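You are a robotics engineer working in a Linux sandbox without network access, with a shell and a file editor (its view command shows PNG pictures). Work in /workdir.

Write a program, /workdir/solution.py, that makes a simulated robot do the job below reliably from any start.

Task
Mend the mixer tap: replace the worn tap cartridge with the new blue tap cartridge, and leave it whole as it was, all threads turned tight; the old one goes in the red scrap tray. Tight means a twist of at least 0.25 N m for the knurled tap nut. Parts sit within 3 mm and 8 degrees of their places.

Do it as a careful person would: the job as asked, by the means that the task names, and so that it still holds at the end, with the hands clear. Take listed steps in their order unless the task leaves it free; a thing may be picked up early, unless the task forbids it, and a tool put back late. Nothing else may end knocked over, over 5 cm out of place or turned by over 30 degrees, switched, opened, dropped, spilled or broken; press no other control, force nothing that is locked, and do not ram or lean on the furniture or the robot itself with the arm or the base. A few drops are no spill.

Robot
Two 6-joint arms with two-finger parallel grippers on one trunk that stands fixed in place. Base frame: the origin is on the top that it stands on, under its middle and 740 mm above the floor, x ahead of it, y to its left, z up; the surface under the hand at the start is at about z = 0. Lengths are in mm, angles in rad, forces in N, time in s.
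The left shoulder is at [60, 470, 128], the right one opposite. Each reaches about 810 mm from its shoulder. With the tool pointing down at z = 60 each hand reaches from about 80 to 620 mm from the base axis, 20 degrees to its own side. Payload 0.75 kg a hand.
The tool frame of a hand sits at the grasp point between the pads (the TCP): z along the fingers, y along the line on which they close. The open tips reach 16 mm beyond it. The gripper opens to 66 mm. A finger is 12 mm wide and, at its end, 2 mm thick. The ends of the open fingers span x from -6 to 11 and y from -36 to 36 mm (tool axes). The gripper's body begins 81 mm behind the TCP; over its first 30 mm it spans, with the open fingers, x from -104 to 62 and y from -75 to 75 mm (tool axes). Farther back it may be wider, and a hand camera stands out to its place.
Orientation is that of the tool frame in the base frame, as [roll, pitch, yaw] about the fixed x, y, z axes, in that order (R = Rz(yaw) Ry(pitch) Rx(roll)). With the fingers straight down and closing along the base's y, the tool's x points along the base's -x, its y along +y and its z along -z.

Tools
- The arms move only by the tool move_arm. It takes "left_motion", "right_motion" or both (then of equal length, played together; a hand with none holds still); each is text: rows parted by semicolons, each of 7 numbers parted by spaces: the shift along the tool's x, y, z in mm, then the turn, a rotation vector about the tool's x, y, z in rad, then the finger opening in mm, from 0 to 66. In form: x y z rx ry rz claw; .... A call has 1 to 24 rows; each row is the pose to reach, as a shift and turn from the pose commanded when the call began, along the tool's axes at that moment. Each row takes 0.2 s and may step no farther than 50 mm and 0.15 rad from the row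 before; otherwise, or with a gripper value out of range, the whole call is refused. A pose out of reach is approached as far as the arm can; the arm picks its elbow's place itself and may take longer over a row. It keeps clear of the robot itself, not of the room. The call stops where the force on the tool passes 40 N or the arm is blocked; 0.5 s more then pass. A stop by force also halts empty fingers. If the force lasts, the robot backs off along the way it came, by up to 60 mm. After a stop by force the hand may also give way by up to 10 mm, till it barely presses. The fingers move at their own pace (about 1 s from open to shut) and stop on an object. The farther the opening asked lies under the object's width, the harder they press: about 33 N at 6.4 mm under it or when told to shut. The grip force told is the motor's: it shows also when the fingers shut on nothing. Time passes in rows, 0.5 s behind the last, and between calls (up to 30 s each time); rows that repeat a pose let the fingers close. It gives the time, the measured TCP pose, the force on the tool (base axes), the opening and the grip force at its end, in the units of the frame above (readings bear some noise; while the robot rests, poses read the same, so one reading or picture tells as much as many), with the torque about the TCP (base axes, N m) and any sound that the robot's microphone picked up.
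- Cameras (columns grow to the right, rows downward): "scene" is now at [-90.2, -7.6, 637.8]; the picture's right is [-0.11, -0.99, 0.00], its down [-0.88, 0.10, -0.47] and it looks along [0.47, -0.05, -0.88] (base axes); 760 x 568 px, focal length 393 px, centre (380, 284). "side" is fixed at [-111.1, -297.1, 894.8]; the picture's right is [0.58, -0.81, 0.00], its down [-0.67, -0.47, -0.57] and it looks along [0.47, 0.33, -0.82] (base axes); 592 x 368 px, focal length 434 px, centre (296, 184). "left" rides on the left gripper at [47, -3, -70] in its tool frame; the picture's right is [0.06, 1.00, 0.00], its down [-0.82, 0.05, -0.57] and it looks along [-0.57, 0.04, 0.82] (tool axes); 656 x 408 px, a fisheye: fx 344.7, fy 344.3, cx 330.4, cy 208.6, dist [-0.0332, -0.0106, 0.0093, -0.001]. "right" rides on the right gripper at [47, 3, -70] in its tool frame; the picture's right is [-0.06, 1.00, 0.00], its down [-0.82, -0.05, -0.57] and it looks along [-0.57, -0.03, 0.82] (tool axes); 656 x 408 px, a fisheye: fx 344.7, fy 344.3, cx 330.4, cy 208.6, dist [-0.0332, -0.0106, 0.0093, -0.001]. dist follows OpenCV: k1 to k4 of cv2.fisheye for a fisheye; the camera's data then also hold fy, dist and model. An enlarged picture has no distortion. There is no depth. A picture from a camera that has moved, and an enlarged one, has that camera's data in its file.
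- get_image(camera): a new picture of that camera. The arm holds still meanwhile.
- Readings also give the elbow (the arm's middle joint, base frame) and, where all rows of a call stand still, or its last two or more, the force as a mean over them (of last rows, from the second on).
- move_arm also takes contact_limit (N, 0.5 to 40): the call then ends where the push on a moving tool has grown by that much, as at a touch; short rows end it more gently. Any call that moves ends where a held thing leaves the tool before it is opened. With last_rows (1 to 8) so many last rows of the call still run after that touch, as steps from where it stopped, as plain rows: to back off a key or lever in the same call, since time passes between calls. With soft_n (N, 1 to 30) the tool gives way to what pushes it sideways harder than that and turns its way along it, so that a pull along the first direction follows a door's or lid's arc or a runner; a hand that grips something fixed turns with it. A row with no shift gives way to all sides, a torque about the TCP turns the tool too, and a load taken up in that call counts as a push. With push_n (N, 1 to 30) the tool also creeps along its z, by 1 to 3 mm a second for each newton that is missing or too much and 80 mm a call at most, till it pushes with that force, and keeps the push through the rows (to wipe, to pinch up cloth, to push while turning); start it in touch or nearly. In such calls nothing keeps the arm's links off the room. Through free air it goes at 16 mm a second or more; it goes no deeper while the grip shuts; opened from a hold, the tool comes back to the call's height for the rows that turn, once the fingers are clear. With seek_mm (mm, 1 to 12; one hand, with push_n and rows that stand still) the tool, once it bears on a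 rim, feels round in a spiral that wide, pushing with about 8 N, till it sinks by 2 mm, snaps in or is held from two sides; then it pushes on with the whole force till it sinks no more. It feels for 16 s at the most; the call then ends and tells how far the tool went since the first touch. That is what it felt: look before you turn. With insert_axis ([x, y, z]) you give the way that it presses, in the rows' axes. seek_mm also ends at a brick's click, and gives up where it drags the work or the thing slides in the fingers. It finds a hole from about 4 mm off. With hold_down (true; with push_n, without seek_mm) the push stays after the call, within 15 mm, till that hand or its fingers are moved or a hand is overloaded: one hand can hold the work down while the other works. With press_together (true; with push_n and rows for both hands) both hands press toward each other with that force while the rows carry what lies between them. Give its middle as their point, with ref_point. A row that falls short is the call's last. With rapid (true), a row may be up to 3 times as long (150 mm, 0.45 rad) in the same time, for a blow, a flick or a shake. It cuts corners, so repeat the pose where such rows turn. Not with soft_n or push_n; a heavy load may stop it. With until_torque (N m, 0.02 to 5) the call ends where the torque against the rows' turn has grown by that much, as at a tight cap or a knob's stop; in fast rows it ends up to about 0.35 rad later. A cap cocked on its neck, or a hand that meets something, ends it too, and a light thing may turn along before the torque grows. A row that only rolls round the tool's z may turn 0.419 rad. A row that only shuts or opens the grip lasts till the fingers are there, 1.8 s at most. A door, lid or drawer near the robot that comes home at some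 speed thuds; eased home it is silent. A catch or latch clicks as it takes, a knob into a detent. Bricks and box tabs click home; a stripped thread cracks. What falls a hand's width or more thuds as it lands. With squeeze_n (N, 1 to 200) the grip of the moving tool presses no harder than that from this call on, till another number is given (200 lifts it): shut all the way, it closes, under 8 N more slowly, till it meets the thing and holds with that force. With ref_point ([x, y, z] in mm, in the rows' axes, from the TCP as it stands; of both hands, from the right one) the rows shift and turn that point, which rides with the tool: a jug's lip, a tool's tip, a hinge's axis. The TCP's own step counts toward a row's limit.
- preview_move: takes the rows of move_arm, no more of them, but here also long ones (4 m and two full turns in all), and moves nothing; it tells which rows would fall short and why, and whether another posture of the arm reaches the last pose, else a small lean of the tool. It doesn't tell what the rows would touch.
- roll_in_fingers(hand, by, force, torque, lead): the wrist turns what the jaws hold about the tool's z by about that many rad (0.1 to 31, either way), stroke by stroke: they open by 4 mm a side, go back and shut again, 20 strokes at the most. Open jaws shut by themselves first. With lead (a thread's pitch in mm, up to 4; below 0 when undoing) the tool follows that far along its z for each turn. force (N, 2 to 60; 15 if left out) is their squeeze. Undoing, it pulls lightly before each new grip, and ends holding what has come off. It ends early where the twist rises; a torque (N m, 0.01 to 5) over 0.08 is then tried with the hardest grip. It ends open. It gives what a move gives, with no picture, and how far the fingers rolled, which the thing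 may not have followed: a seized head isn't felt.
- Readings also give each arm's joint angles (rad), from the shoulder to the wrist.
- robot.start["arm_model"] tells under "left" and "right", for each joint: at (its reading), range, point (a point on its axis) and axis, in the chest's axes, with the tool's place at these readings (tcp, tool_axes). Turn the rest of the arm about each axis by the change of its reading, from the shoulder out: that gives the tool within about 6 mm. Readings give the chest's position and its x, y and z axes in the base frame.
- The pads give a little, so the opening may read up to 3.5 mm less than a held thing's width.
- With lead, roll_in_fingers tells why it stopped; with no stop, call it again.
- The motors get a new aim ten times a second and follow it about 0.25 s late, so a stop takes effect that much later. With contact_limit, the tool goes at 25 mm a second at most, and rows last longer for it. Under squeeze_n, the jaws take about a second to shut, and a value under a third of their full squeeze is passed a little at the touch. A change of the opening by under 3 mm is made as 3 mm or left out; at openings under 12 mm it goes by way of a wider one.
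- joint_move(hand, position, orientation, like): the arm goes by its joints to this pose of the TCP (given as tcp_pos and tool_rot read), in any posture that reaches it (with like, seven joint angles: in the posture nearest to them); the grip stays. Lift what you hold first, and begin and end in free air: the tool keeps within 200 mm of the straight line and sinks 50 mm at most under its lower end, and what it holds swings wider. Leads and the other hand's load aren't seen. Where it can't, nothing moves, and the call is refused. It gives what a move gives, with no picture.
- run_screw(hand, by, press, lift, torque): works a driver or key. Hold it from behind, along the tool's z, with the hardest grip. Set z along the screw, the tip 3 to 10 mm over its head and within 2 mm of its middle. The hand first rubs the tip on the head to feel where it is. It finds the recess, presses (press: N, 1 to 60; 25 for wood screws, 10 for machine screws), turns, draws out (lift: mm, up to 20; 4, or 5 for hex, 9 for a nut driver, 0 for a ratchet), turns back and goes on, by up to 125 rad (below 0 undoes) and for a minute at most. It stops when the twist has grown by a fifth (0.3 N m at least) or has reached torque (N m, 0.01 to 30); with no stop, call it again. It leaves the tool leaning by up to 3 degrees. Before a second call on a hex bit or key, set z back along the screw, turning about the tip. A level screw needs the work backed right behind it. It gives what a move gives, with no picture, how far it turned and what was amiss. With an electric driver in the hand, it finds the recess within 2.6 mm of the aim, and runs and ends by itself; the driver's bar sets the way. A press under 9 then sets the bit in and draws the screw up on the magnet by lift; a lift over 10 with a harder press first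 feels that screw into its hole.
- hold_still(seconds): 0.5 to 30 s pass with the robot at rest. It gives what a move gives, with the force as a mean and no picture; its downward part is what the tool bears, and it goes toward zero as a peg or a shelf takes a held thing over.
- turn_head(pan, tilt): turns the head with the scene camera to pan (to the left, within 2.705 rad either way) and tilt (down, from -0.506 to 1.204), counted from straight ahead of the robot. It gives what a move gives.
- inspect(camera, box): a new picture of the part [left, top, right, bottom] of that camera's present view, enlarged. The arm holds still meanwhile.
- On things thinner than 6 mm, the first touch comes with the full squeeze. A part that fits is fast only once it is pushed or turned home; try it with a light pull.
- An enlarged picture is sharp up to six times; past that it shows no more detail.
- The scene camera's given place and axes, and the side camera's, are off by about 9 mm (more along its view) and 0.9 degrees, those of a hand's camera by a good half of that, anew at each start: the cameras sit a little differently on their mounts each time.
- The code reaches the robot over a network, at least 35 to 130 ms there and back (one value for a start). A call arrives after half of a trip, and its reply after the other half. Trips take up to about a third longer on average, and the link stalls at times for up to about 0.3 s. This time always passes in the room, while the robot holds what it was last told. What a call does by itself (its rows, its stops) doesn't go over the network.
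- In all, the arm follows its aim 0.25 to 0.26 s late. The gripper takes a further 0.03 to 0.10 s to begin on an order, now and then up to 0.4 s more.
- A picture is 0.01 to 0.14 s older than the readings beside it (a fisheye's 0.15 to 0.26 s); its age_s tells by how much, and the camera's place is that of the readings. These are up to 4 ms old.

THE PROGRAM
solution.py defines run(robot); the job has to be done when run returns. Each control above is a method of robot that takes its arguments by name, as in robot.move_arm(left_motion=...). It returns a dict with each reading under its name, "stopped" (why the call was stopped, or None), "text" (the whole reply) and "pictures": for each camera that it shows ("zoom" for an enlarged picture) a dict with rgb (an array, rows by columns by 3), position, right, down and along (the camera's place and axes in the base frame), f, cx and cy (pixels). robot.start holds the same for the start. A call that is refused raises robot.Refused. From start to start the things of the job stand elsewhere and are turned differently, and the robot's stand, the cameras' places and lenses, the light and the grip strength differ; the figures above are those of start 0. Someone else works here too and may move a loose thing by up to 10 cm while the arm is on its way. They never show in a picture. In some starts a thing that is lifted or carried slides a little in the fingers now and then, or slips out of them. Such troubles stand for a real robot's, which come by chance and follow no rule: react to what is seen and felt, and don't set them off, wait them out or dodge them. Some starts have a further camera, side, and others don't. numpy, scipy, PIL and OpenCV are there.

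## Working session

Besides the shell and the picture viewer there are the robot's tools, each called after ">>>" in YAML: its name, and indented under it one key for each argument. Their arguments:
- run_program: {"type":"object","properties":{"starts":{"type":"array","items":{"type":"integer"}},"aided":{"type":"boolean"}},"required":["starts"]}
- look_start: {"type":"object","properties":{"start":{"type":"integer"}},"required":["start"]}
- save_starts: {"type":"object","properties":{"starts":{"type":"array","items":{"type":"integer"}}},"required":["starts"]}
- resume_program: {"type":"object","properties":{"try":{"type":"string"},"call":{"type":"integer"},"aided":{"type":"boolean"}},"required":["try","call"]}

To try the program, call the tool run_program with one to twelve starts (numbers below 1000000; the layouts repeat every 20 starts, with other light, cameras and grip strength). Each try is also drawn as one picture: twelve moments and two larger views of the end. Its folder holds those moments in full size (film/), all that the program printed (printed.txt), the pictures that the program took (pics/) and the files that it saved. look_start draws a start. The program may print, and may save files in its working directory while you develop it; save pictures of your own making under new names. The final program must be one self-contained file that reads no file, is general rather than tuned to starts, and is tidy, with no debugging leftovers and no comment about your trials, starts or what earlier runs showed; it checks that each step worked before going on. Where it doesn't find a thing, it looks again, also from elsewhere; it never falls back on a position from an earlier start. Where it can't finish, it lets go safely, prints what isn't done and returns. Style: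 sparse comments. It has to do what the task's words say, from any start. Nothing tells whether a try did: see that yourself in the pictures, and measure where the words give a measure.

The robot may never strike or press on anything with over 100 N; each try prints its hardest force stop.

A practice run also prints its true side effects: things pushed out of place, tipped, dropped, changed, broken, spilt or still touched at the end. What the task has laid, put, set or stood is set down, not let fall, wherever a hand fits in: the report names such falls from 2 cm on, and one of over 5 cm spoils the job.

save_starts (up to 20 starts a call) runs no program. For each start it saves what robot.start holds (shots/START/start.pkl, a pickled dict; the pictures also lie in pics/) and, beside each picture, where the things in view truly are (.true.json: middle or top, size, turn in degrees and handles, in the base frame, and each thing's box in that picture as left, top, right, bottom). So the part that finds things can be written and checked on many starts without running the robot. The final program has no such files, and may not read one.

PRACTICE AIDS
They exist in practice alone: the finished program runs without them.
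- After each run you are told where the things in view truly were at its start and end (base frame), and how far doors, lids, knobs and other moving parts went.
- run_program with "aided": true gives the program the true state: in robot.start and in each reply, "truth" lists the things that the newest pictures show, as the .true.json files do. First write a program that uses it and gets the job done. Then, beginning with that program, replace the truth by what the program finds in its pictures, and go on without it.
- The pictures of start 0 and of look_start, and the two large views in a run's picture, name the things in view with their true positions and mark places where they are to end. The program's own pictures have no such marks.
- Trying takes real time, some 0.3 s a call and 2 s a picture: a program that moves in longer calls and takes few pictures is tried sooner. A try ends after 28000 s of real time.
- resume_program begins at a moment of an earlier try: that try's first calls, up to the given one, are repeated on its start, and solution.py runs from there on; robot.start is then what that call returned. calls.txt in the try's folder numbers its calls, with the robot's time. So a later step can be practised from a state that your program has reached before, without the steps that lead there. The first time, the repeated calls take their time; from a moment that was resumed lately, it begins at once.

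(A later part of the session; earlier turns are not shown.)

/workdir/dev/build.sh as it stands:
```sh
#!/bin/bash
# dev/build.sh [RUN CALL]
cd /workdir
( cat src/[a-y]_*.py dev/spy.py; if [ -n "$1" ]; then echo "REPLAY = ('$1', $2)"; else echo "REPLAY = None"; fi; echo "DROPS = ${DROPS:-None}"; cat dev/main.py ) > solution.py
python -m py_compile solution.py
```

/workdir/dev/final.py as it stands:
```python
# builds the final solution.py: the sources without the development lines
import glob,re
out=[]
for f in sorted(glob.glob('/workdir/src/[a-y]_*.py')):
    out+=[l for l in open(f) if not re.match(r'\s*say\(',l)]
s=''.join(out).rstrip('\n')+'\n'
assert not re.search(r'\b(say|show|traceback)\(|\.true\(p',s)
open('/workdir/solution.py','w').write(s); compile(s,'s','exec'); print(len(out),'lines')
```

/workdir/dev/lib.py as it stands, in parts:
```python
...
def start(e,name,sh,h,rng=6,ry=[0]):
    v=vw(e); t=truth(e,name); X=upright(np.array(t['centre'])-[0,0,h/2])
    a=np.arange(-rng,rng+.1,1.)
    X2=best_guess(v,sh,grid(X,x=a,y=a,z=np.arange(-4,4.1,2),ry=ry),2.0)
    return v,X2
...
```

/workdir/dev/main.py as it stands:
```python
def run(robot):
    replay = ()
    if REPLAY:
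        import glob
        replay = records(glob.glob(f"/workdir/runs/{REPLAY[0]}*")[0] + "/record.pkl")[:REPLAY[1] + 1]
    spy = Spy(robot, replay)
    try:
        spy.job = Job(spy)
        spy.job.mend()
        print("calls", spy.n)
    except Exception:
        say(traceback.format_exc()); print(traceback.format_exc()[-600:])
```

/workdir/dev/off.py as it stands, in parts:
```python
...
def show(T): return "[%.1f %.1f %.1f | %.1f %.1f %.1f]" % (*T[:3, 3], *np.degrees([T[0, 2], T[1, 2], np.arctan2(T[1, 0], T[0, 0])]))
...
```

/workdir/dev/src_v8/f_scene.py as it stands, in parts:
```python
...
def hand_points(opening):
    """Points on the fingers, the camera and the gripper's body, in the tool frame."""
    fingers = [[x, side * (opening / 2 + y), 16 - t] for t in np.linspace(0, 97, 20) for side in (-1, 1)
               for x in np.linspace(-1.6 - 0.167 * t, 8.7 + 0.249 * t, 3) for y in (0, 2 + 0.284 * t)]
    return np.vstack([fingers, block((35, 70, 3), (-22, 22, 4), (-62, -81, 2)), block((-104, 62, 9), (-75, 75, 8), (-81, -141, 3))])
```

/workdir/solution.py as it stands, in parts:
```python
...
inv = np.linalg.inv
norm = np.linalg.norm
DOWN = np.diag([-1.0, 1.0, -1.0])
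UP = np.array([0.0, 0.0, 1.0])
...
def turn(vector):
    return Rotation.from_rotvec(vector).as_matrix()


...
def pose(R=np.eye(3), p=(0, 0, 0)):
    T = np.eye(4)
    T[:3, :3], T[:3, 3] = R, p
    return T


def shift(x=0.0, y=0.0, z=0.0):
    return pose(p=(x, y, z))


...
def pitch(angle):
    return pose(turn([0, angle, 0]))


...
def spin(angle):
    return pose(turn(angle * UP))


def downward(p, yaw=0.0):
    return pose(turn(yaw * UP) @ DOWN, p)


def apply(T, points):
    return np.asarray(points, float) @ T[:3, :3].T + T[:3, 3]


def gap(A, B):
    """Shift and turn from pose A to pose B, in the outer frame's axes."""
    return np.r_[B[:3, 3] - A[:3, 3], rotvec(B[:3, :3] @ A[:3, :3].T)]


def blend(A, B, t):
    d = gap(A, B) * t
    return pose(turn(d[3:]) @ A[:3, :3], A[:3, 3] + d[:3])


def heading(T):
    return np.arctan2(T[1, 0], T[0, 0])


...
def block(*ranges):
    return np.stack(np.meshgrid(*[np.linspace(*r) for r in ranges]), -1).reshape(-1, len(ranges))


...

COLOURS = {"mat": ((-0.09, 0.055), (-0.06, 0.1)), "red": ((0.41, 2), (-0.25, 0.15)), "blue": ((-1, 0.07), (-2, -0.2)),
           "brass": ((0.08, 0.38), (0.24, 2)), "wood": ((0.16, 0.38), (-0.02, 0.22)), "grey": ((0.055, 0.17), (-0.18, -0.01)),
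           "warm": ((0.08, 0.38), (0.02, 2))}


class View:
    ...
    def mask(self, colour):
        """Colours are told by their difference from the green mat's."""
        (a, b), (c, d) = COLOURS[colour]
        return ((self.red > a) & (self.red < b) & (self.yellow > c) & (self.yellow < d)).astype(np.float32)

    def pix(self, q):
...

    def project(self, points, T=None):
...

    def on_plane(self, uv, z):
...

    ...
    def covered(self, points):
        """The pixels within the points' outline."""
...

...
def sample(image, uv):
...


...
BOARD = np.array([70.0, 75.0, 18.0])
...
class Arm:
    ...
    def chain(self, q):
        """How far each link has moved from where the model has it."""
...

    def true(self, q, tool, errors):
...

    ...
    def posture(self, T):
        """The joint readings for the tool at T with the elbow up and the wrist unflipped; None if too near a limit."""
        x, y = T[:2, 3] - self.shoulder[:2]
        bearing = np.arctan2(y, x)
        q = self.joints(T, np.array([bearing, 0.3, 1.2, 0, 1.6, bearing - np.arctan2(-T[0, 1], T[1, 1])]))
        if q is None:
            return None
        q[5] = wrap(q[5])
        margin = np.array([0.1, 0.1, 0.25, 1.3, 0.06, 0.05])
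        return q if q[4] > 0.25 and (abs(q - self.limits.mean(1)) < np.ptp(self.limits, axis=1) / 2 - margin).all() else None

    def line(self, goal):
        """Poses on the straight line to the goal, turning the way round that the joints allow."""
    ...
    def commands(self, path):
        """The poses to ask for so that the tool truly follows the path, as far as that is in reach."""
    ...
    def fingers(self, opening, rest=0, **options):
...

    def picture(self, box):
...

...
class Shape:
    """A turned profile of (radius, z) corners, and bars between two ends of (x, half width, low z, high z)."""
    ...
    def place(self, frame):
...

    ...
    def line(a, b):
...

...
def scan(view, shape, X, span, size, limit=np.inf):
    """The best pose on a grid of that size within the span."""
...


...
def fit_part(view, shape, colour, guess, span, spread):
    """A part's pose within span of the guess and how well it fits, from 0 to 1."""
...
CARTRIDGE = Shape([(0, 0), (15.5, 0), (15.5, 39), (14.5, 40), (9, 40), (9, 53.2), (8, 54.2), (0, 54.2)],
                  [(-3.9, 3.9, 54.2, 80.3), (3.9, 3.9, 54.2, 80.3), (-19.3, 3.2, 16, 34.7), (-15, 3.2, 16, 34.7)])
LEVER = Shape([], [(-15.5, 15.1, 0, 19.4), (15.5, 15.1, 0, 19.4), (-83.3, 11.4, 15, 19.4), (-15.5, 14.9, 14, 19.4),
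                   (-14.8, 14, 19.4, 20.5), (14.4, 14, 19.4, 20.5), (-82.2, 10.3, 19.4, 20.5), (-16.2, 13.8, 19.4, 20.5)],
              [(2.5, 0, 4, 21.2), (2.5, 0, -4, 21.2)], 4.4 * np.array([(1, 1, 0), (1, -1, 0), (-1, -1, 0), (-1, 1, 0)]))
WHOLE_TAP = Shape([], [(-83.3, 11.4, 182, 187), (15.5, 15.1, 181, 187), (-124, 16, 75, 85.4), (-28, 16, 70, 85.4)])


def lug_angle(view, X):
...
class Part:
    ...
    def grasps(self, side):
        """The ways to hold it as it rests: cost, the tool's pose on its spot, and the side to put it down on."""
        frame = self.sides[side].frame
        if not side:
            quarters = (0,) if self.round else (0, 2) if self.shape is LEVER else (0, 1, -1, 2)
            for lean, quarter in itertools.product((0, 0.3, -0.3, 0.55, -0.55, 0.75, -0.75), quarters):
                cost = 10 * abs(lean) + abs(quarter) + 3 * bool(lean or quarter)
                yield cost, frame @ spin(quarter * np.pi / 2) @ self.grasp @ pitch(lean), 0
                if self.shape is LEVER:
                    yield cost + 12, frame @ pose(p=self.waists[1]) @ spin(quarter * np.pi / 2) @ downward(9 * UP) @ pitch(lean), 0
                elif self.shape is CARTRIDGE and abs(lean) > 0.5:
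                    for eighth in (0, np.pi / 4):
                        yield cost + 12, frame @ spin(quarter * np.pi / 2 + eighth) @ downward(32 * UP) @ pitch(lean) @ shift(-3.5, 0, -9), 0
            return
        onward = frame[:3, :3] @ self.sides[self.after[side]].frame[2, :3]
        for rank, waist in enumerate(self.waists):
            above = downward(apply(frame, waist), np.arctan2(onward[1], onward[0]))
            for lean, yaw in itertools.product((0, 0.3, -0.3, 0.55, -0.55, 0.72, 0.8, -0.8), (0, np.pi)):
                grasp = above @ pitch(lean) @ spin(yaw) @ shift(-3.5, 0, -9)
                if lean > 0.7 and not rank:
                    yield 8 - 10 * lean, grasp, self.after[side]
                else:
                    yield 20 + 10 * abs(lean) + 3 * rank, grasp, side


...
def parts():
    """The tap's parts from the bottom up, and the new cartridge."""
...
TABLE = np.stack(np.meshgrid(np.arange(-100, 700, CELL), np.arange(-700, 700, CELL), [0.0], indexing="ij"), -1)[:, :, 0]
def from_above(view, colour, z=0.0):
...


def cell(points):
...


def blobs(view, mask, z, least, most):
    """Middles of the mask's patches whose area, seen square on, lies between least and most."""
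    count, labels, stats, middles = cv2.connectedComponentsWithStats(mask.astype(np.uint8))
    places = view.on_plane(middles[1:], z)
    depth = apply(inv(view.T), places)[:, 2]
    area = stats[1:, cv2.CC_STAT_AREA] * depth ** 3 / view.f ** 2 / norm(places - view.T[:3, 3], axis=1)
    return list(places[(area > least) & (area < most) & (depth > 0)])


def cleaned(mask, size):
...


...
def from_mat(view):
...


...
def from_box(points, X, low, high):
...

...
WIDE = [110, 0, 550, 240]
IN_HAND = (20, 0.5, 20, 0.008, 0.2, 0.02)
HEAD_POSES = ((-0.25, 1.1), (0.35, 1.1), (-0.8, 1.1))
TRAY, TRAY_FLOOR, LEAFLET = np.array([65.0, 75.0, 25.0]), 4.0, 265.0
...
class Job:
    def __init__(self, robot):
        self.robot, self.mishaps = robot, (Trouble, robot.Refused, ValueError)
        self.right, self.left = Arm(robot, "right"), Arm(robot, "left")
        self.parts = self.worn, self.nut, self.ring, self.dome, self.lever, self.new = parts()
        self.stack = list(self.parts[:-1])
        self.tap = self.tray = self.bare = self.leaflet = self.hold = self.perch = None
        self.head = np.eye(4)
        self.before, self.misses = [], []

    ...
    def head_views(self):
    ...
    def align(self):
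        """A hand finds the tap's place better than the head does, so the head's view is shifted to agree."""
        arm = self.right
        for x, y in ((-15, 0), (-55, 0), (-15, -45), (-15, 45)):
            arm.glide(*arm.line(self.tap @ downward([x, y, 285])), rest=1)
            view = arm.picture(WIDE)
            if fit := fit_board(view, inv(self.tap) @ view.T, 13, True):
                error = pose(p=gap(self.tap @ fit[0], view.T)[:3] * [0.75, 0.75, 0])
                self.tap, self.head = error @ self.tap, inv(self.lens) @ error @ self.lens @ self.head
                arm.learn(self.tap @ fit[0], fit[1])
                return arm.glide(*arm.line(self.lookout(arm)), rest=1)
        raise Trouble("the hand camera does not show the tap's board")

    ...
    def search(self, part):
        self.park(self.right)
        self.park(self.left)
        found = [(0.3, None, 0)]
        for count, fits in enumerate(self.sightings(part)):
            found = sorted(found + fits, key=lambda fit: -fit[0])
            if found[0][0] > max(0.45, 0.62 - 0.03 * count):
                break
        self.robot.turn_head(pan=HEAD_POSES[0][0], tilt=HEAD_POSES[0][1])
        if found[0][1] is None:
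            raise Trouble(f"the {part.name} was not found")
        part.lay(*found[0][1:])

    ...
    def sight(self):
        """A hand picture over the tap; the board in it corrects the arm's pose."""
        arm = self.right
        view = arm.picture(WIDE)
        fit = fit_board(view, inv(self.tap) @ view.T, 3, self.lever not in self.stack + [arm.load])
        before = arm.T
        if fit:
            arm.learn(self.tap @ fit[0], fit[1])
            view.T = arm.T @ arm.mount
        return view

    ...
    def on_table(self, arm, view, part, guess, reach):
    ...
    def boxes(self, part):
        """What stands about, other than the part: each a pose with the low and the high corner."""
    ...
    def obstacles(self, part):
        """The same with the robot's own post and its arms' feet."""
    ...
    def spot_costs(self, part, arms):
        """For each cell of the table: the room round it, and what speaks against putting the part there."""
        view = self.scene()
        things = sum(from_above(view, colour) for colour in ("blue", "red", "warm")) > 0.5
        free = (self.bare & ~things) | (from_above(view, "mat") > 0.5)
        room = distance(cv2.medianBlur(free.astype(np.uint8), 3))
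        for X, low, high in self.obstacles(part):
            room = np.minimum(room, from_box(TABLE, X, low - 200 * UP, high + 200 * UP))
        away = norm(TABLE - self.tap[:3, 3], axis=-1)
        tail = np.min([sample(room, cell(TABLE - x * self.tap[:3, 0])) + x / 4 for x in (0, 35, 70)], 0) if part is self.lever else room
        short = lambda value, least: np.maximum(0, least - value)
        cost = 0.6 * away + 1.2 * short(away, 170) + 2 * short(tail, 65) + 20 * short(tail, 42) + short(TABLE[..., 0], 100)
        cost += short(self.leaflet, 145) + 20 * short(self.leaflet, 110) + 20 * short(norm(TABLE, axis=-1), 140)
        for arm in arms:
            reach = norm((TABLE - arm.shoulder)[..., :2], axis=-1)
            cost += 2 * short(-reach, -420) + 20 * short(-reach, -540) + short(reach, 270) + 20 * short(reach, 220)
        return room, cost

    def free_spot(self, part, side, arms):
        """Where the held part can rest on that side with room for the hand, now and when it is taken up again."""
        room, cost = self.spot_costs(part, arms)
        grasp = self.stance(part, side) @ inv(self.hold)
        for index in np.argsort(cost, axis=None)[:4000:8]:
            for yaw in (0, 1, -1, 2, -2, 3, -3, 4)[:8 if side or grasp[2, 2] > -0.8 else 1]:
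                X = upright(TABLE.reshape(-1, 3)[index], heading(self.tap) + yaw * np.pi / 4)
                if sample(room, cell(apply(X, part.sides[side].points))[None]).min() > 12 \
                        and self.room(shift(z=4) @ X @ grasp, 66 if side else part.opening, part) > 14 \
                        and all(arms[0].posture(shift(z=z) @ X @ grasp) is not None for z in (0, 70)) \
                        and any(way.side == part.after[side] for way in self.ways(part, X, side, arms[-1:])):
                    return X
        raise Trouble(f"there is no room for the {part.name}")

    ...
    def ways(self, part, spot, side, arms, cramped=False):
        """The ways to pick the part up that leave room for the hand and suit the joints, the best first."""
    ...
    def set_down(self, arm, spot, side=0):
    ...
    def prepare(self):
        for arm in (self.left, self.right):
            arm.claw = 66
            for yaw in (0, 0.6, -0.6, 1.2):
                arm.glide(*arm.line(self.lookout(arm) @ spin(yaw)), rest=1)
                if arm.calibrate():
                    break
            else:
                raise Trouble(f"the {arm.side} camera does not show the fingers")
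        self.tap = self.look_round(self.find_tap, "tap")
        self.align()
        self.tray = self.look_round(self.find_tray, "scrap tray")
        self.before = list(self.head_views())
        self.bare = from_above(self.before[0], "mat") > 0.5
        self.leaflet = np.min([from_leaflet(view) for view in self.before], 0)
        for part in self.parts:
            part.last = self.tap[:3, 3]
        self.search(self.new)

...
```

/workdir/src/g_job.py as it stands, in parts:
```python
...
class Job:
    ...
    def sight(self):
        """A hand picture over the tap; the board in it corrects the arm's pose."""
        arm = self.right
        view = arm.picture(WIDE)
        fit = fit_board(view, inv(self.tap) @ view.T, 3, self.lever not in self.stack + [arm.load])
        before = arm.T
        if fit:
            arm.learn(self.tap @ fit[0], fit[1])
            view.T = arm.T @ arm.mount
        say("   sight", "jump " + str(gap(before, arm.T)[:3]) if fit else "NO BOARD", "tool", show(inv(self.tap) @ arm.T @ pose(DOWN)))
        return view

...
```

```bash
cd /workdir && grep -n -B1 '"""' solution.py | grep -v '^--' | cut -c1-190 | sed 's/^\([0-9]*\)[-:] */\1 /' ; echo; awk 'length>120{print FNR": "$0}' solution.py
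```

```text
1 """Mend the mixer tap: strip it, swap the cartridge, build it up again."""
19 class Trouble(Exception):
20 """A step did not work."""
23 class Lost(Trouble):
24 """The part is no longer in the fingers."""
75 def gap(A, B):
76 """Shift and turn from pose A to pose B, in the outer frame's axes."""
108 class View:
109 """An undistorted picture. T: the camera's pose; fresh: the pixels where a missing part may show."""
128 def mask(self, colour):
129 """Colours are told by their difference from the green mat's."""
144 def within(self, other):
145 """For each pixel, where the other view shows the same point of the table."""
151 def covered(self, points):
152 """The pixels within the points' outline."""
171 def profiles(image, uv, n, steps):
172 """Values along each normal, averaged over a strip three pixels wide."""
178 def edge_middle(image, uv, n):
179 """Moves points that lie near a step edge onto it, to a fraction of a pixel."""
193 def finger_outline(width):
194 """Points, directions and outer sides of the open fingers' edges, in the tool frame."""
208 def fit_mount(view, given, width):
209 """The hand camera's true pose in the tool frame, from the fingers in its picture."""
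289 def find_spout(view, T):
290 """The spout's two long edges: their points, normals and places in the picture."""
306 def fit_board(view, guess, span, spout):
307 """The camera's pose in the tap's frame and its information matrix, or None."""
341 class Arm:
342 """One arm. T is its tool's true pose: the reading, corrected by what its camera has seen."""
373 def chain(self, q):
374 """How far each link has moved from where the model has it."""
384 def joints(self, T, q):
385 """The joint readings, found from q on, at which the tool is truly at T; None if out of reach."""
398 def posture(self, T):
399 """The joint readings for the tool at T with the elbow up and the wrist unflipped; None if too near a limit."""
409 def line(self, goal):
410 """Poses on the straight line to the goal, turning the way round that the joints allow."""
418 def eased(self, path):
419 """The poses, tilted back where the wrist does not bend that far."""
429 def learn(self, camera, information):
430 """Refits the joints' offsets to the camera poses seen so far; the newest counts most."""
455 def commands(self, path):
456 """The poses to ask for so that the tool truly follows the path, as far as that is in reach."""
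468 def reaches(self, T):
469 """Whether the tool gets there, with a margin, without meeting the robot's own body."""
476 def glide(self, *targets, step=30.0, rest=0, **options):
477 """Through the poses in straight lines, easing in and out. False if stopped on the way."""
499 def roll(self, angle, pace=0.4, **options):
500 """Turns the wrist alone; positive is clockwise as seen from above."""
504 def settle(self, target, within=0.8, tries=5):
505 """Corrects by the readings until the tool rests at the target."""
514 def descend(self, target, within=0.7):
515 """Down in shrinking steps, so that the joints' friction keeps its sense while the aim is corrected."""
528 def press(self, force, rows, **options):
529 """Creeps straight down till it pushes with that force."""
551 class Shape:
552 """A turned profile of (radius, z) corners, and bars between two ends of (x, half width, low z, high z)."""
580 def resting(self, tipped):
581 """The shape as it lies on a flat top when it is tipped like that."""
601 def edges(self, eye):
602 """Points and directions of the edges and outlines that show from the eye."""
627 def best_guess(view, shape, guesses, blur):
628 """Of poses that differ little, the one whose edges fall best on the picture's, and its score."""
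641 def fit_shape(view, shape, guess, prior, spread, reaches=(5, 3, 2, 1.5)):
642 """Refines a pose on the picture's edges. spread: how far it may differ from the prior, in its own axes."""
669 def around(T, centre, span, step):
670 """Poses on a grid about T, turned about a point of its own."""
679 def scan(view, shape, X, span, size, limit=np.inf):
680 """The best pose on a grid of that size within the span."""
691 def fit_part(view, shape, colour, guess, span, spread):
692 """A part's pose within span of the guess and how well it fits, from 0 to 1."""
715 def lug_angle(view, X):
716 """By which quarter turn the pose of a cartridge that is seen from above misses its lug."""
728 class Part:
729 """seat: its height on the tap; entry: how far above that it first meets a tight place; push: what seats it;
730 grip: the point by which it is held when upright; waists: the same when tipped, the best first;
731 sides: the ways in which it can rest, each with the side to turn it onto next."""
745 def spins(self, side):
746 """Whether it looks the same however it is turned when it rests on that side."""
749 def width(self, grasp):
750 """The opening at which the fingers hold it with the tool at that pose on it."""
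754 def grasps(self, side):
755 """The ways to hold it as it rests: cost, the tool's pose on its spot, and the side to put it down on."""
783 def parts():
784 """The tap's parts from the bottom up, and the new cartridge."""
813 def blobs(view, mask, z, least, most):
814 """Middles of the mask's patches whose area, seen square on, lies between least and most."""
826 def guess_board(view):
827 """The board's pose, up to quarter turns, where wood lies inside its outline and mat outside."""
840 def changes(view, before):
841 """Where the view differs from an earlier one, leaving out where the mat has come free."""
848 def distance(free):
849 """For each cell of the table, how far it is to one that is not free."""
868 def hand_points(opening, slim=False):
869 """Points on the fingers, the camera and the gripper's body, in the tool frame. The body is a box, or else its rail and bracket."""
902 def level(self, p):
903 """The height of what a part at that place rests on: the board, the tray or the table."""
909 def scene(self, point=None, half=0):
910 """The head's picture, or its enlargement round a point."""
953 def align(self):
954 """A hand finds the tap's place better than the head does, so the head's view is shifted to agree."""
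973 def suspects(self, view, part, before=None):
974 """Where something shows that is not accounted for, nearest first to where the part last was."""
988 def examine(self, view, part, place, rests, tilt):
989 """How the part fits best near that place on each of its sides: quality, spot and side. rests: heights and slants to try."""
1008 def poses(self, view, part, place, tilt):
1009 """Fits of the part near that place: lying level, or else leaning on the board's edge."""
1019 def sightings(self, part):
1020 """Fits of the part at all that may be it, as seen by the head and then by the hands."""
1049 def sight(self):
1050 """A hand picture over the tap; the board in it corrects the arm's pose."""
1060 def in_hand(self, arm, view):
1061 """Measures how the part sits in the fingers, for it may slide."""
1083 def on_tap(self, part, leans=()):
1084 """Looks down on the tap for the part: its pose on or above its seat, perhaps with one of the leans, or None."""
1100 def boxes(self, part):
1101 """What stands about, other than the part: each a pose with the low and the high corner."""
1109 def obstacles(self, part):
1110 """The same with the robot's own post and its arms' feet."""
1114 def room(self, T, opening, part, slim=False):
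1115 """How far the hand at T keeps from everything but the part; the fingers may come close to what is under them."""
1122 def stance(self, part, side):
1123 """The held part's pose on a spot from which it comes to rest on that side, without the hand leaning too far."""
1133 def spot_costs(self, part, arms):
1134 """For each cell of the table: the room round it, and what speaks against putting the part there."""
1151 def free_spot(self, part, side, arms):
1152 """Where the held part can rest on that side with room for the hand, now and when it is taken up again."""
1167 def travel(self, arm, goal):
1168 """To the goal, over whatever stands in between."""
1195 def grip(self, arm, part, grasp):
1196 """Asks the fingers no farther shut than their full force needs."""
1211 def ways(self, part, spot, side, arms, cramped=False):
1212 """The ways to pick the part up that leave room for the hand and suit the joints, the best first."""
1229 def line_up(self, part, way):
1230 """Brings the fingers round the part, looking three times on the way. False if it is not as expected."""
1283 def fetch(self, arm, part):
1284 """Ends with the part in this arm's fingers, held the way it goes on the tap."""
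1333 def unscrew(self, least):
1334 """Turns the nut back under a light pull; from the least number of strokes on, it tries whether it comes away."""
1396 def tighten(self):
1397 """Runs the nut down stroke by stroke, then draws it up in small steps. False if it binds early or never."""
1429 def take(self, arm, part):
1430 """Gets the part into the arm's fingers, from the tap or from the table."""
1439 def tray_spot(self, arm):
1440 """A spot in the middle of the tray as the hand sees it, for the tray may have been moved."""
1475 def free_hand(self, part, lost):
1476 """Puts down what is held, or opens the fingers and lifts them. True if the part may have stayed on the tap."""

104:            "brass": ((0.08, 0.38), (0.24, 2)), "wood": ((0.16, 0.38), (-0.02, 0.22)), "grey": ((0.055, 0.17), (-0.18, -0.01)),
407:         return q if q[4] > 0.25 and (abs(q - self.limits.mean(1)) < np.ptp(self.limits, axis=1) / 2 - margin).all() else None
415:         return [pose(self.true(self.q + t * (q - self.q), self.tool, self.errors)[:3, :3], blend(self.T, goal, t)[:3, 3])
471:         path = self.commands([shift(z=max(0, 150 - T[2, 3])) @ P for P in self.line(T)[1:]]) + self.commands([inward @ T])
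634:         uv, ahead = (view.pix(points @ batch[:, :3, :3].transpose(0, 2, 1) + batch[:, None, :3, 3]) for points in (P, P + 0.2 * D))
710:                    (-14.8, 14, 19.4, 20.5), (14.4, 14, 19.4, 20.5), (-82.2, 10.3, 19.4, 20.5), (-16.2, 13.8, 19.4, 20.5)],
763:                     yield cost + 12, frame @ pose(p=self.waists[1]) @ spin(quarter * np.pi / 2) @ downward(9 * UP) @ pitch(lean), 0
766:                         yield cost + 12, frame @ spin(quarter * np.pi / 2 + eighth) @ downward(32 * UP) @ pitch(lean) @ shift(-3.5, 0, -9), 0
869:     """Points on the fingers, the camera and the gripper's body, in the tool frame. The body is a box, or else its rail and bracket."""
872:     body = [block((-38, 38, 5), (-75, 75, 8), (-81, -121, 3)), block((-104, 62, 9), (-25, 25, 3), (-100, -160, 4))] if slim \
975:         board, tray, *others = (view.covered(apply(X, block(*zip(low - 2, high + 2, (2, 2, 2))))) for X, low, high in self.boxes(part))
979:         view.fresh = cv2.dilate(cleaned(fresh, 2), np.ones((7, 7) if view is self.overview else (25, 25))).astype(np.float32)
983:                 likely = before is not None or place[0] > 0 and norm(place) > 90 and sample(self.leaflet, cell(place)[None, None]) > 0
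989:         """How the part fits best near that place on each of its sides: quality, spot and side. rests: heights and slants to try."""
990:         found, own = [], view.mask(part.colour) * view.fresh * view.covered(place + block(*[(-45, 45, 2)] * 2, (0, 0, 1)))
995:                 for yaw in [heading(self.tap)] if part.spins(side) else np.arange(0, 2 * np.pi, 7 / norm(shape.points - centre, axis=1).max()):
999:                 X, quality = fit_part(view, shape, part.colour, guess, span, (20, 20, 1, tilt, tilt, 1 if span[5] else 0.001))
1000:                 quality *= 0.6 + 0.4 * own[view.covered(apply(X, 1.1 * shape.points - 0.1 * centre))].sum() / (own.sum() + 1)
1025:         for arm, x, y in ((self.right, -60, -110), (self.right, -60, 90), (self.right, -190, -130), (self.left, -90, 200)):
1063:         for sunk, span, doubt in ((0, (3, 0, 3, 0, 0.08, 0), 0), (9, (7, 0, 14, 0, 0.16, 0), 0.04), (5, (10, 0, 18, 0, 0.6, 0), 0.06)):
1073:         *span, yaw = (reach, reach, reach / 3, 0, 0, min(0.2, reach / 60)) if arm.sightings else (40, 40, 7, 0.05, 0.05, 0.01)
1087:         fit = lambda guess, reach, tilt: fit_part(view, shape, part.colour, guess, (reach, reach, 4, 0, 0, yaw * reach / 20),
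1092:             cocked = [scan(view, shape, T @ pose(p=shape.middle) @ spin(a) @ pitch(lean) @ spin(-a) @ pose(p=-shape.middle), (21, 21, 0, 0, 0, 0), 3.5)
1115:         """How far the hand at T keeps from everything but the part; the fingers may come close to what is under them."""
1120:         return min(sample(self.leaflet, cell(points)[None]).min(), *(from_box(points, *box).min() for box in self.obstacles(part)))
1142:         tail = np.min([sample(room, cell(TABLE - x * self.tap[:3, 0])) + x / 4 for x in (0, 35, 70)], 0) if part is self.lever else room
1144:         cost = 0.6 * away + 1.2 * short(away, 170) + 2 * short(tail, 65) + 20 * short(tail, 42) + short(TABLE[..., 0], 100)
1174:                 floor = np.maximum(46 if arm.load else 105, LEAFLET + 24 - 8 * np.maximum(0, sample(self.leaflet, cell(P)[None])[0] - 15))
1223:                     total = cost + norm(offset) + abs(angle) / 2 + 15 * tried + 3 * max(0, 7 - room) + (width - opening) / 8
1289:             for way in itertools.chain(*(self.ways(part, part.spot, part.side, (arm, other), cramped) for cramped in (False, True))):
1301:                 self.set_down(way.arm, self.free_spot(part, way.side, (way.arm, way.arm if way.side else arm)), way.side)
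1334:         """Turns the nut back under a light pull; from the least number of strokes on, it tries whether it comes away."""
1467:         if self.on_table(arm, view, part, part.spot, 7) is None or sample(from_mat(view), cell(part.spot[None, None, :3, 3])) < 25:
```

```bash
cd /workdir && cp -r src dev/src_v12 && cat > dev/tidy.py <<'E'
import glob,re
files={f:open(f).read() for f in sorted(glob.glob('/workdir/src/*.py'))}
def rep(old,new):
    hits=[f for f,s in files.items() if old in s]
    assert len(hits)==1 and files[hits[0]].count(old)==1,(old,hits)
    files[hits[0]]=files[hits[0]].replace(old,new)
def nodoc(text):
    for f,s in files.items():
        m=re.search(r'\n +"""'+re.escape(text)+r'[^\n]*"""(?=\n)',s)
        if m: files[f]=s[:m.start()]+s[m.end():]; return
    raise SystemExit(text)
rep('''        self.robot.turn_head(pan=HEAD_POSES[0][0], tilt=HEAD_POSES[0][1])
''','''        self.bare = from_above(next(self.head_views()), "mat") > 0.5
''')
rep('''        self.bare = from_above(self.before[0], "mat") > 0.5
''','')
rep('count, labels, stats, middles =','_, _, stats, middles =')
rep('''        before = arm.T
        if fit:
''','''        say("   sight", "jump " + str(gap(view.T, self.tap @ fit[0])[:3]) if fit else "NO BOARD")
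        if fit:
''')
rep('''        say("   sight", "jump " + str(gap(before, arm.T)[:3]) if fit else "NO BOARD", "tool", show(inv(self.tap) @ arm.T @ pose(DOWN)))
''','')
rep('''        self.parts = self.worn, self.nut, self.ring, self.dome, self.lever, self.new = parts()
''','''        self.parts = self.worn, self.nut, _, _, self.lever, self.new = parts()
''')
rep('''COLOURS = {"mat": ((-0.09, 0.055), (-0.06, 0.1)), "red": ((0.41, 2), (-0.25, 0.15)), "blue": ((-1, 0.07), (-2, -0.2)),
           "brass": ((0.08, 0.38), (0.24, 2)), "wood": ((0.16, 0.38), (-0.02, 0.22)), "grey": ((0.055, 0.17), (-0.18, -0.01)),
           "warm": ((0.08, 0.38), (0.02, 2))}
''','''COLOURS = {"mat": ((-0.09, 0.055), (-0.06, 0.1)), "grey": ((0.055, 0.17), (-0.18, -0.01)),
           "red": ((0.41, 2), (-0.25, 0.15)), "blue": ((-1, 0.07), (-2, -0.2)), "brass": ((0.08, 0.38), (0.24, 2)),
           "wood": ((0.16, 0.38), (-0.02, 0.22)), "warm": ((0.08, 0.38), (0.02, 2))}
''')
rep('''        margin = np.array([0.1, 0.1, 0.25, 1.3, 0.06, 0.05])
        return q if q[4] > 0.25 and (abs(q - self.limits.mean(1)) < np.ptp(self.limits, axis=1) / 2 - margin).all() else None
''','''        spare = np.minimum(q - self.limits[:, 0], self.limits[:, 1] - q)
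        return q if q[4] > 0.25 and (spare > [0.1, 0.1, 0.25, 1.3, 0.06, 0.05]).all() else None
''')
rep('''        return [pose(self.true(self.q + t * (q - self.q), self.tool, self.errors)[:3, :3], blend(self.T, goal, t)[:3, 3])
                for t in np.linspace(0, 1, count)]
''','''        turned = lambda t: self.true(self.q + t * (q - self.q), self.tool, self.errors)[:3, :3]
        return [pose(turned(t), blend(self.T, goal, t)[:3, 3]) for t in np.linspace(0, 1, count)]
''')
rep('''        path = self.commands([shift(z=max(0, 150 - T[2, 3])) @ P for P in self.line(T)[1:]]) + self.commands([inward @ T])
''','''        path = self.commands([shift(z=max(0, 150 - T[2, 3])) @ P for P in self.line(T)[1:]])
        path += self.commands([inward @ T])
''')
rep('''        uv, ahead = (view.pix(points @ batch[:, :3, :3].transpose(0, 2, 1) + batch[:, None, :3, 3]) for points in (P, P + 0.2 * D))
''','''        R, t = batch[:, :3, :3].transpose(0, 2, 1), batch[:, None, :3, 3]
        uv, ahead = view.pix(P @ R + t), view.pix((P + 0.2 * D) @ R + t)
''')
rep('''LEVER = Shape([], [(-15.5, 15.1, 0, 19.4), (15.5, 15.1, 0, 19.4), (-83.3, 11.4, 15, 19.4), (-15.5, 14.9, 14, 19.4),
                   (-14.8, 14, 19.4, 20.5), (14.4, 14, 19.4, 20.5), (-82.2, 10.3, 19.4, 20.5), (-16.2, 13.8, 19.4, 20.5)],
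''','''LEVER = Shape([], [(-15.5, 15.1, 0, 19.4), (15.5, 15.1, 0, 19.4), (-83.3, 11.4, 15, 19.4), (-15.5, 14.9, 14, 19.4),
                   (-14.8, 14, 19.4, 20.5), (14.4, 14, 19.4, 20.5),
                   (-82.2, 10.3, 19.4, 20.5), (-16.2, 13.8, 19.4, 20.5)],
''')
rep('''                yield cost, frame @ spin(quarter * np.pi / 2) @ self.grasp @ pitch(lean), 0
                if self.shape is LEVER:
                    yield cost + 12, frame @ pose(p=self.waists[1]) @ spin(quarter * np.pi / 2) @ downward(9 * UP) @ pitch(lean), 0
                elif self.shape is CARTRIDGE and abs(lean) > 0.5:
                    for eighth in (0, np.pi / 4):
                        yield cost + 12, frame @ spin(quarter * np.pi / 2 + eighth) @ downward(32 * UP) @ pitch(lean) @ shift(-3.5, 0, -9), 0
''','''                yaw = quarter * np.pi / 2
                yield cost, frame @ spin(yaw) @ self.grasp @ pitch(lean), 0
                if self.shape is LEVER:
                    yield cost + 12, frame @ downward(self.waists[1] + 9 * UP, yaw) @ pitch(lean), 0
                elif self.shape is CARTRIDGE and abs(lean) > 0.5:
                    for eighth in (0, np.pi / 4):
                        yield cost + 12, frame @ downward(32 * UP, yaw + eighth) @ pitch(lean) @ FINGERTIPS, 0
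''')
rep('grasp = above @ pitch(lean) @ spin(yaw) @ shift(-3.5, 0, -9)','grasp = above @ pitch(lean) @ spin(yaw) @ FINGERTIPS')
rep('''WHOLE_TAP = Shape([], [(-83.3, 11.4, 182, 187), (15.5, 15.1, 181, 187), (-124, 16, 75, 85.4), (-28, 16, 70, 85.4)])
''','''WHOLE_TAP = Shape([], [(-83.3, 11.4, 182, 187), (15.5, 15.1, 181, 187), (-124, 16, 75, 85.4), (-28, 16, 70, 85.4)])
FINGERTIPS = shift(-3.5, 0, -9)
''')
rep('''    """Points on the fingers, the camera and the gripper's body, in the tool frame. The body is a box, or else its rail and bracket."""
''','''    """Points on the fingers, the camera and the gripper's body, in the tool frame."""
''')
rep('''    body = [block((-38, 38, 5), (-75, 75, 8), (-81, -121, 3)), block((-104, 62, 9), (-25, 25, 3), (-100, -160, 4))] if slim \\
        else [block((-104, 62, 9), (-75, 75, 8), (-81, -141, 3))]
    return np.vstack([fingers, block((35, 70, 3), (-22, 22, 4), (-62, -81, 2)), *body])
''','''    camera = block((35, 70, 3), (-22, 22, 4), (-62, -81, 2))
    rail = block((-38, 38, 5), (-75, 75, 8), (-81, -121, 3))
    bracket = block((-104, 62, 9), (-25, 25, 3), (-100, -160, 4))
    envelope = block((-104, 62, 9), (-75, 75, 8), (-81, -141, 3))
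    return np.vstack([fingers, camera, *([rail, bracket] if slim else [envelope])])
''')
rep('''        board, tray, *others = (view.covered(apply(X, block(*zip(low - 2, high + 2, (2, 2, 2))))) for X, low, high in self.boxes(part))
''','''        board, tray, *others = (view.covered(apply(X, block(*zip(low - 2, high + 2, (2, 2, 2)))))
                                for X, low, high in self.boxes(part))
''')
rep('''        view.fresh = cv2.dilate(cleaned(fresh, 2), np.ones((7, 7) if view is self.overview else (25, 25))).astype(np.float32)
''','''        margin = 7 if view is self.overview else 25
        view.fresh = cv2.dilate(cleaned(fresh, 2), np.ones((margin, margin))).astype(np.float32)
''')
rep('''                likely = before is not None or place[0] > 0 and norm(place) > 90 and sample(self.leaflet, cell(place)[None, None]) > 0
''','''                likely = before is not None or place[0] > 0 and norm(place) > 90 and look_up(self.leaflet, place) > 0
''')
rep('''def blobs(view, mask, z, least, most):
''','''def look_up(chart, points):
    return sample(chart, cell(points).reshape(1, -1, 2)).reshape(points.shape[:-1])


def blobs(view, mask, z, least, most):
''')
rep('''        """How the part fits best near that place on each of its sides: quality, spot and side. rests: heights and slants to try."""
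        found, own = [], view.mask(part.colour) * view.fresh * view.covered(place + block(*[(-45, 45, 2)] * 2, (0, 0, 1)))
        for side, shape in enumerate(part.sides):
            centre, guesses = (shape.points.min(0) + shape.points.max(0)) / 2, []
            for height, slant in rests:
                seen = pose(turn(slant), view.on_plane(view.project(place), height + centre[2]))
                for yaw in [heading(self.tap)] if part.spins(side) else np.arange(0, 2 * np.pi, 7 / norm(shape.points - centre, axis=1).max()):
                    guesses.append(scan(view, shape, seen @ spin(yaw) @ shift(*-centre), (21, 21, 0, 0, 0, 0), 3.5))
            for guess, _ in sorted(guesses, key=lambda g: -g[1])[:4]:
                span = (4, 4, 0, 0, 0, 0 if part.spins(side) else 0.15)
                X, quality = fit_part(view, shape, part.colour, guess, span, (20, 20, 1, tilt, tilt, 1 if span[5] else 0.001))
                quality *= 0.6 + 0.4 * own[view.covered(apply(X, 1.1 * shape.points - 0.1 * centre))].sum() / (own.sum() + 1)
''','''        """The part's fits near that place, each a quality, a spot and a side. rests: the heights and slants to try."""
        own = view.mask(part.colour) * view.fresh * view.covered(place + block((-45, 45, 2), (-45, 45, 2), (0, 0, 1)))
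        found = []
        for side, shape in enumerate(part.sides):
            centre, guesses = (shape.points.min(0) + shape.points.max(0)) / 2, []
            spins, length = part.spins(side), norm(shape.points - centre, axis=1).max()
            for height, slant in rests:
                seen = pose(turn(slant), view.on_plane(view.project(place), height + centre[2]))
                for yaw in [heading(self.tap)] if spins else np.arange(0, 2 * np.pi, 7 / length):
                    guesses.append(scan(view, shape, seen @ spin(yaw) @ shift(*-centre), SIDEWAYS, 3.5))
            for guess, _ in sorted(guesses, key=lambda g: -g[1])[:4]:
                X, quality = fit_part(view, shape, part.colour, guess, (4, 4, 0, 0, 0, 0 if spins else 0.15),
                                      (20, 20, 1, tilt, tilt, 0.001 if spins else 1))
                inside = view.covered(apply(X, 1.1 * shape.points - 0.1 * centre))
                quality *= 0.6 + 0.4 * own[inside].sum() / (own.sum() + 1)
''')
rep('''IN_HAND = (20, 0.5, 20, 0.008, 0.2, 0.02)
''','''IN_HAND, SIDEWAYS = (20, 0.5, 20, 0.008, 0.2, 0.02), (21, 21, 0, 0, 0, 0)
''')
rep('''        for arm, x, y in ((self.right, -60, -110), (self.right, -60, 90), (self.right, -190, -130), (self.left, -90, 200)):
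            above = self.tap @ downward([x, y, 260])
''','''        for x, y in ((-60, -110), (-60, 90), (-190, -130), (-90, 200)):
            arm, above = self.left if y > 150 else self.right, self.tap @ downward([x, y, 260])
''')
rep('''        for sunk, span, doubt in ((0, (3, 0, 3, 0, 0.08, 0), 0), (9, (7, 0, 14, 0, 0.16, 0), 0.04), (5, (10, 0, 18, 0, 0.6, 0), 0.06)):
            X, quality = fit_part(view, part.shape, part.colour, shift(z=-sunk) @ arm.T @ self.hold, span, IN_HAND)
''','''        for sunk, x, z, swing, doubt in ((0, 3, 3, 0.08, 0), (9, 7, 14, 0.16, 0.04), (5, 10, 18, 0.6, 0.06)):
            guess = shift(z=-sunk) @ arm.T @ self.hold
            X, quality = fit_part(view, part.shape, part.colour, guess, (x, 0, z, 0, swing, 0), IN_HAND)
''')
rep('''        *span, yaw = (reach, reach, reach / 3, 0, 0, min(0.2, reach / 60)) if arm.sightings else (40, 40, 7, 0.05, 0.05, 0.01)
''','''        *span, yaw = reach, reach, reach / 3, 0, 0, min(0.2, reach / 60)
        if not arm.sightings:
            *span, yaw = 40, 40, 7, 0.05, 0.05, 0.01
''')
rep('''        fit = lambda guess, reach, tilt: fit_part(view, shape, part.colour, guess, (reach, reach, 4, 0, 0, yaw * reach / 20),
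                                                  (20, 20, 20, tilt, tilt, yaw + 0.001))
        X, quality''','''
        def fit(guess, reach, tilt):
            span = (reach, reach, 4, 0, 0, yaw * reach / 20)
            return fit_part(view, shape, part.colour, guess, span, (20, 20, 20, tilt, tilt, yaw + 0.001))

        X, quality''')
rep('''            cocked = [scan(view, shape, T @ pose(p=shape.middle) @ spin(a) @ pitch(lean) @ spin(-a) @ pose(p=-shape.middle), (21, 21, 0, 0, 0, 0), 3.5)
                      for T in raised for lean in leans for a in np.arange(8) * np.pi / 4]
''','''            tilts = [pose(p=shape.middle) @ spin(a) @ pitch(lean) @ spin(-a) @ pose(p=-shape.middle)
                     for lean in leans for a in np.arange(8) * np.pi / 4]
            cocked = [scan(view, shape, T @ E, SIDEWAYS, 3.5) for T in raised for E in tilts]
''')
rep('''        """How far the hand at T keeps from everything but the part; the fingers may come close to what is under them."""
''','''        """How far the hand at T keeps from everything but the part and what is under the fingers."""
''')
rep('''        return min(sample(self.leaflet, cell(points)[None]).min(), *(from_box(points, *box).min() for box in self.obstacles(part)))
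''','''        return min(look_up(self.leaflet, points).min(), *(from_box(points, *box).min() for box in self.obstacles(part)))
''')
rep('''        away = norm(TABLE - self.tap[:3, 3], axis=-1)
        tail = np.min([sample(room, cell(TABLE - x * self.tap[:3, 0])) + x / 4 for x in (0, 35, 70)], 0) if part is self.lever else room
        short = lambda value, least: np.maximum(0, least - value)
        cost = 0.6 * away + 1.2 * short(away, 170) + 2 * short(tail, 65) + 20 * short(tail, 42) + short(TABLE[..., 0], 100)
        cost += short(self.leaflet, 145) + 20 * short(self.leaflet, 110) + 20 * short(norm(TABLE, axis=-1), 140)
''','''        away, tail = norm(TABLE - self.tap[:3, 3], axis=-1), room
        if part is self.lever:
            tail = np.min([sample(room, cell(TABLE - x * self.tap[:3, 0])) + x / 4 for x in (0, 35, 70)], 0)
        short = lambda value, least: np.maximum(0, least - value)
        cost = 0.6 * away + 1.2 * short(away, 170) + 2 * short(tail, 65) + 20 * short(tail, 42)
        cost += short(self.leaflet, 145) + 20 * short(self.leaflet, 110)
        cost += short(TABLE[..., 0], 100) + 20 * short(norm(TABLE, axis=-1), 140)
''')
rep('''if sample(room, cell(apply(X, part.sides[side].points))[None]).min() > 12''','''if look_up(room, apply(X, part.sides[side].points)).min() > 12''')
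rep('''                floor = np.maximum(46 if arm.load else 105, LEAFLET + 24 - 8 * np.maximum(0, sample(self.leaflet, cell(P)[None])[0] - 15))
''','''                floor = LEAFLET + 24 - 8 * np.maximum(0, look_up(self.leaflet, P) - 15)
                floor = np.maximum(floor, 46 if arm.load else 105)
''')
rep('''                    total = cost + norm(offset) + abs(angle) / 2 + 15 * tried + 3 * max(0, 7 - room) + (width - opening) / 8
''','''                    tight = 3 * max(0, 7 - room) + (width - opening) / 8
                    total = cost + norm(offset) + abs(angle) / 2 + 15 * tried + tight
''')
rep('''            for way in itertools.chain(*(self.ways(part, part.spot, part.side, (arm, other), cramped) for cramped in (False, True))):
''','''            roomy, cramped = (self.ways(part, part.spot, part.side, (arm, other), tight) for tight in (False, True))
            for way in itertools.chain(roomy, cramped):
''')
rep('''                self.set_down(way.arm, self.free_spot(part, way.side, (way.arm, way.arm if way.side else arm)), way.side)
''','''                spot = self.free_spot(part, way.side, (way.arm, way.arm if way.side else arm))
                self.set_down(way.arm, spot, way.side)
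''')
rep('''"""Turns the nut back under a light pull; from the least number of strokes on, it tries whether it comes away."""''',
    '''"""Turns the nut back under a light pull; after the least number of strokes it tries to lift it off."""''')
rep('''        view = arm.picture(WIDE)
        if self.on_table(arm, view, part, part.spot, 7) is None or sample(from_mat(view), cell(part.spot[None, None, :3, 3])) < 25:
''','''        view = arm.picture(WIDE)
        if self.on_table(arm, view, part, part.spot, 7) is None or look_up(from_mat(view), part.spot[:3, 3]) < 25:
''')
for d in ["The pixels within the points","Values along each normal","Points, directions and outer sides","The spout's two long","Corrects by the readings until",
          "Creeps straight down","The shape as it lies","Points and directions of the edges","Poses on a grid about T","The best pose on a grid",
          "The opening at which the fingers","For each cell of the table, how far","The head's picture, or its","The same with the robot","To the goal, over whatever",
          "Gets the part into the arm","The height of what a part","For each cell of the table: the room","Fits of the part at all","Middles of the mask",
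          "How far each link has moved","Where the view differs","The tap's parts from the bottom","Moves points that lie near"]:
    nodoc(d)
for f,s in files.items(): open(f,'w').write(s)
E
python dev/tidy.py && python dev/final.py && awk 'length>120{print FNR": "length}' solution.py; grep -c '"""' solution.py
cat > dev/x16.py <<'E'
import glob,numpy as np
def load(d):
    g={}; exec("".join(open(f).read() for f in sorted(glob.glob(d+'/[a-y]_*.py'))),g); return g
A,B=load('/workdir/dev/src_v12'),load('/workdir/src')
for p,q in zip(A['parts'](),B['parts']()):
    for s in range(len(p.sides)):
        a,b=list(p.grasps(s)),list(q.grasps(s)); assert len(a)==len(b)
        assert all(x[0]==y[0] and x[2]==y[2] and np.allclose(x[1],y[1]) for x,y in zip(a,b)),(p.name,s)
for slim in (0,1): assert np.allclose(A['hand_points'](40,slim),B['hand_points'](40,slim))
ch=np.random.rand(*B['TABLE'].shape[:2]).astype(np.float32); P=np.random.rand(50,3)*300
assert np.allclose(B['look_up'](ch,P),A['sample'](ch,A['cell'](P)[None])[0]); print(B['look_up'](ch,P[0]),A['sample'](ch,A['cell'](P[0])[None,None]))
E
python dev/x16.py
```

```text
1551 lines
50
0.27673495 [[0.27673495]]
```

```bash
cd /workdir && rm -rf runs/0[012]* && DROPS='{"all":0.10}' dev/build.sh && grep -n "^DROPS" solution.py
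```

```text
1658:DROPS = {"all":0.10}
```

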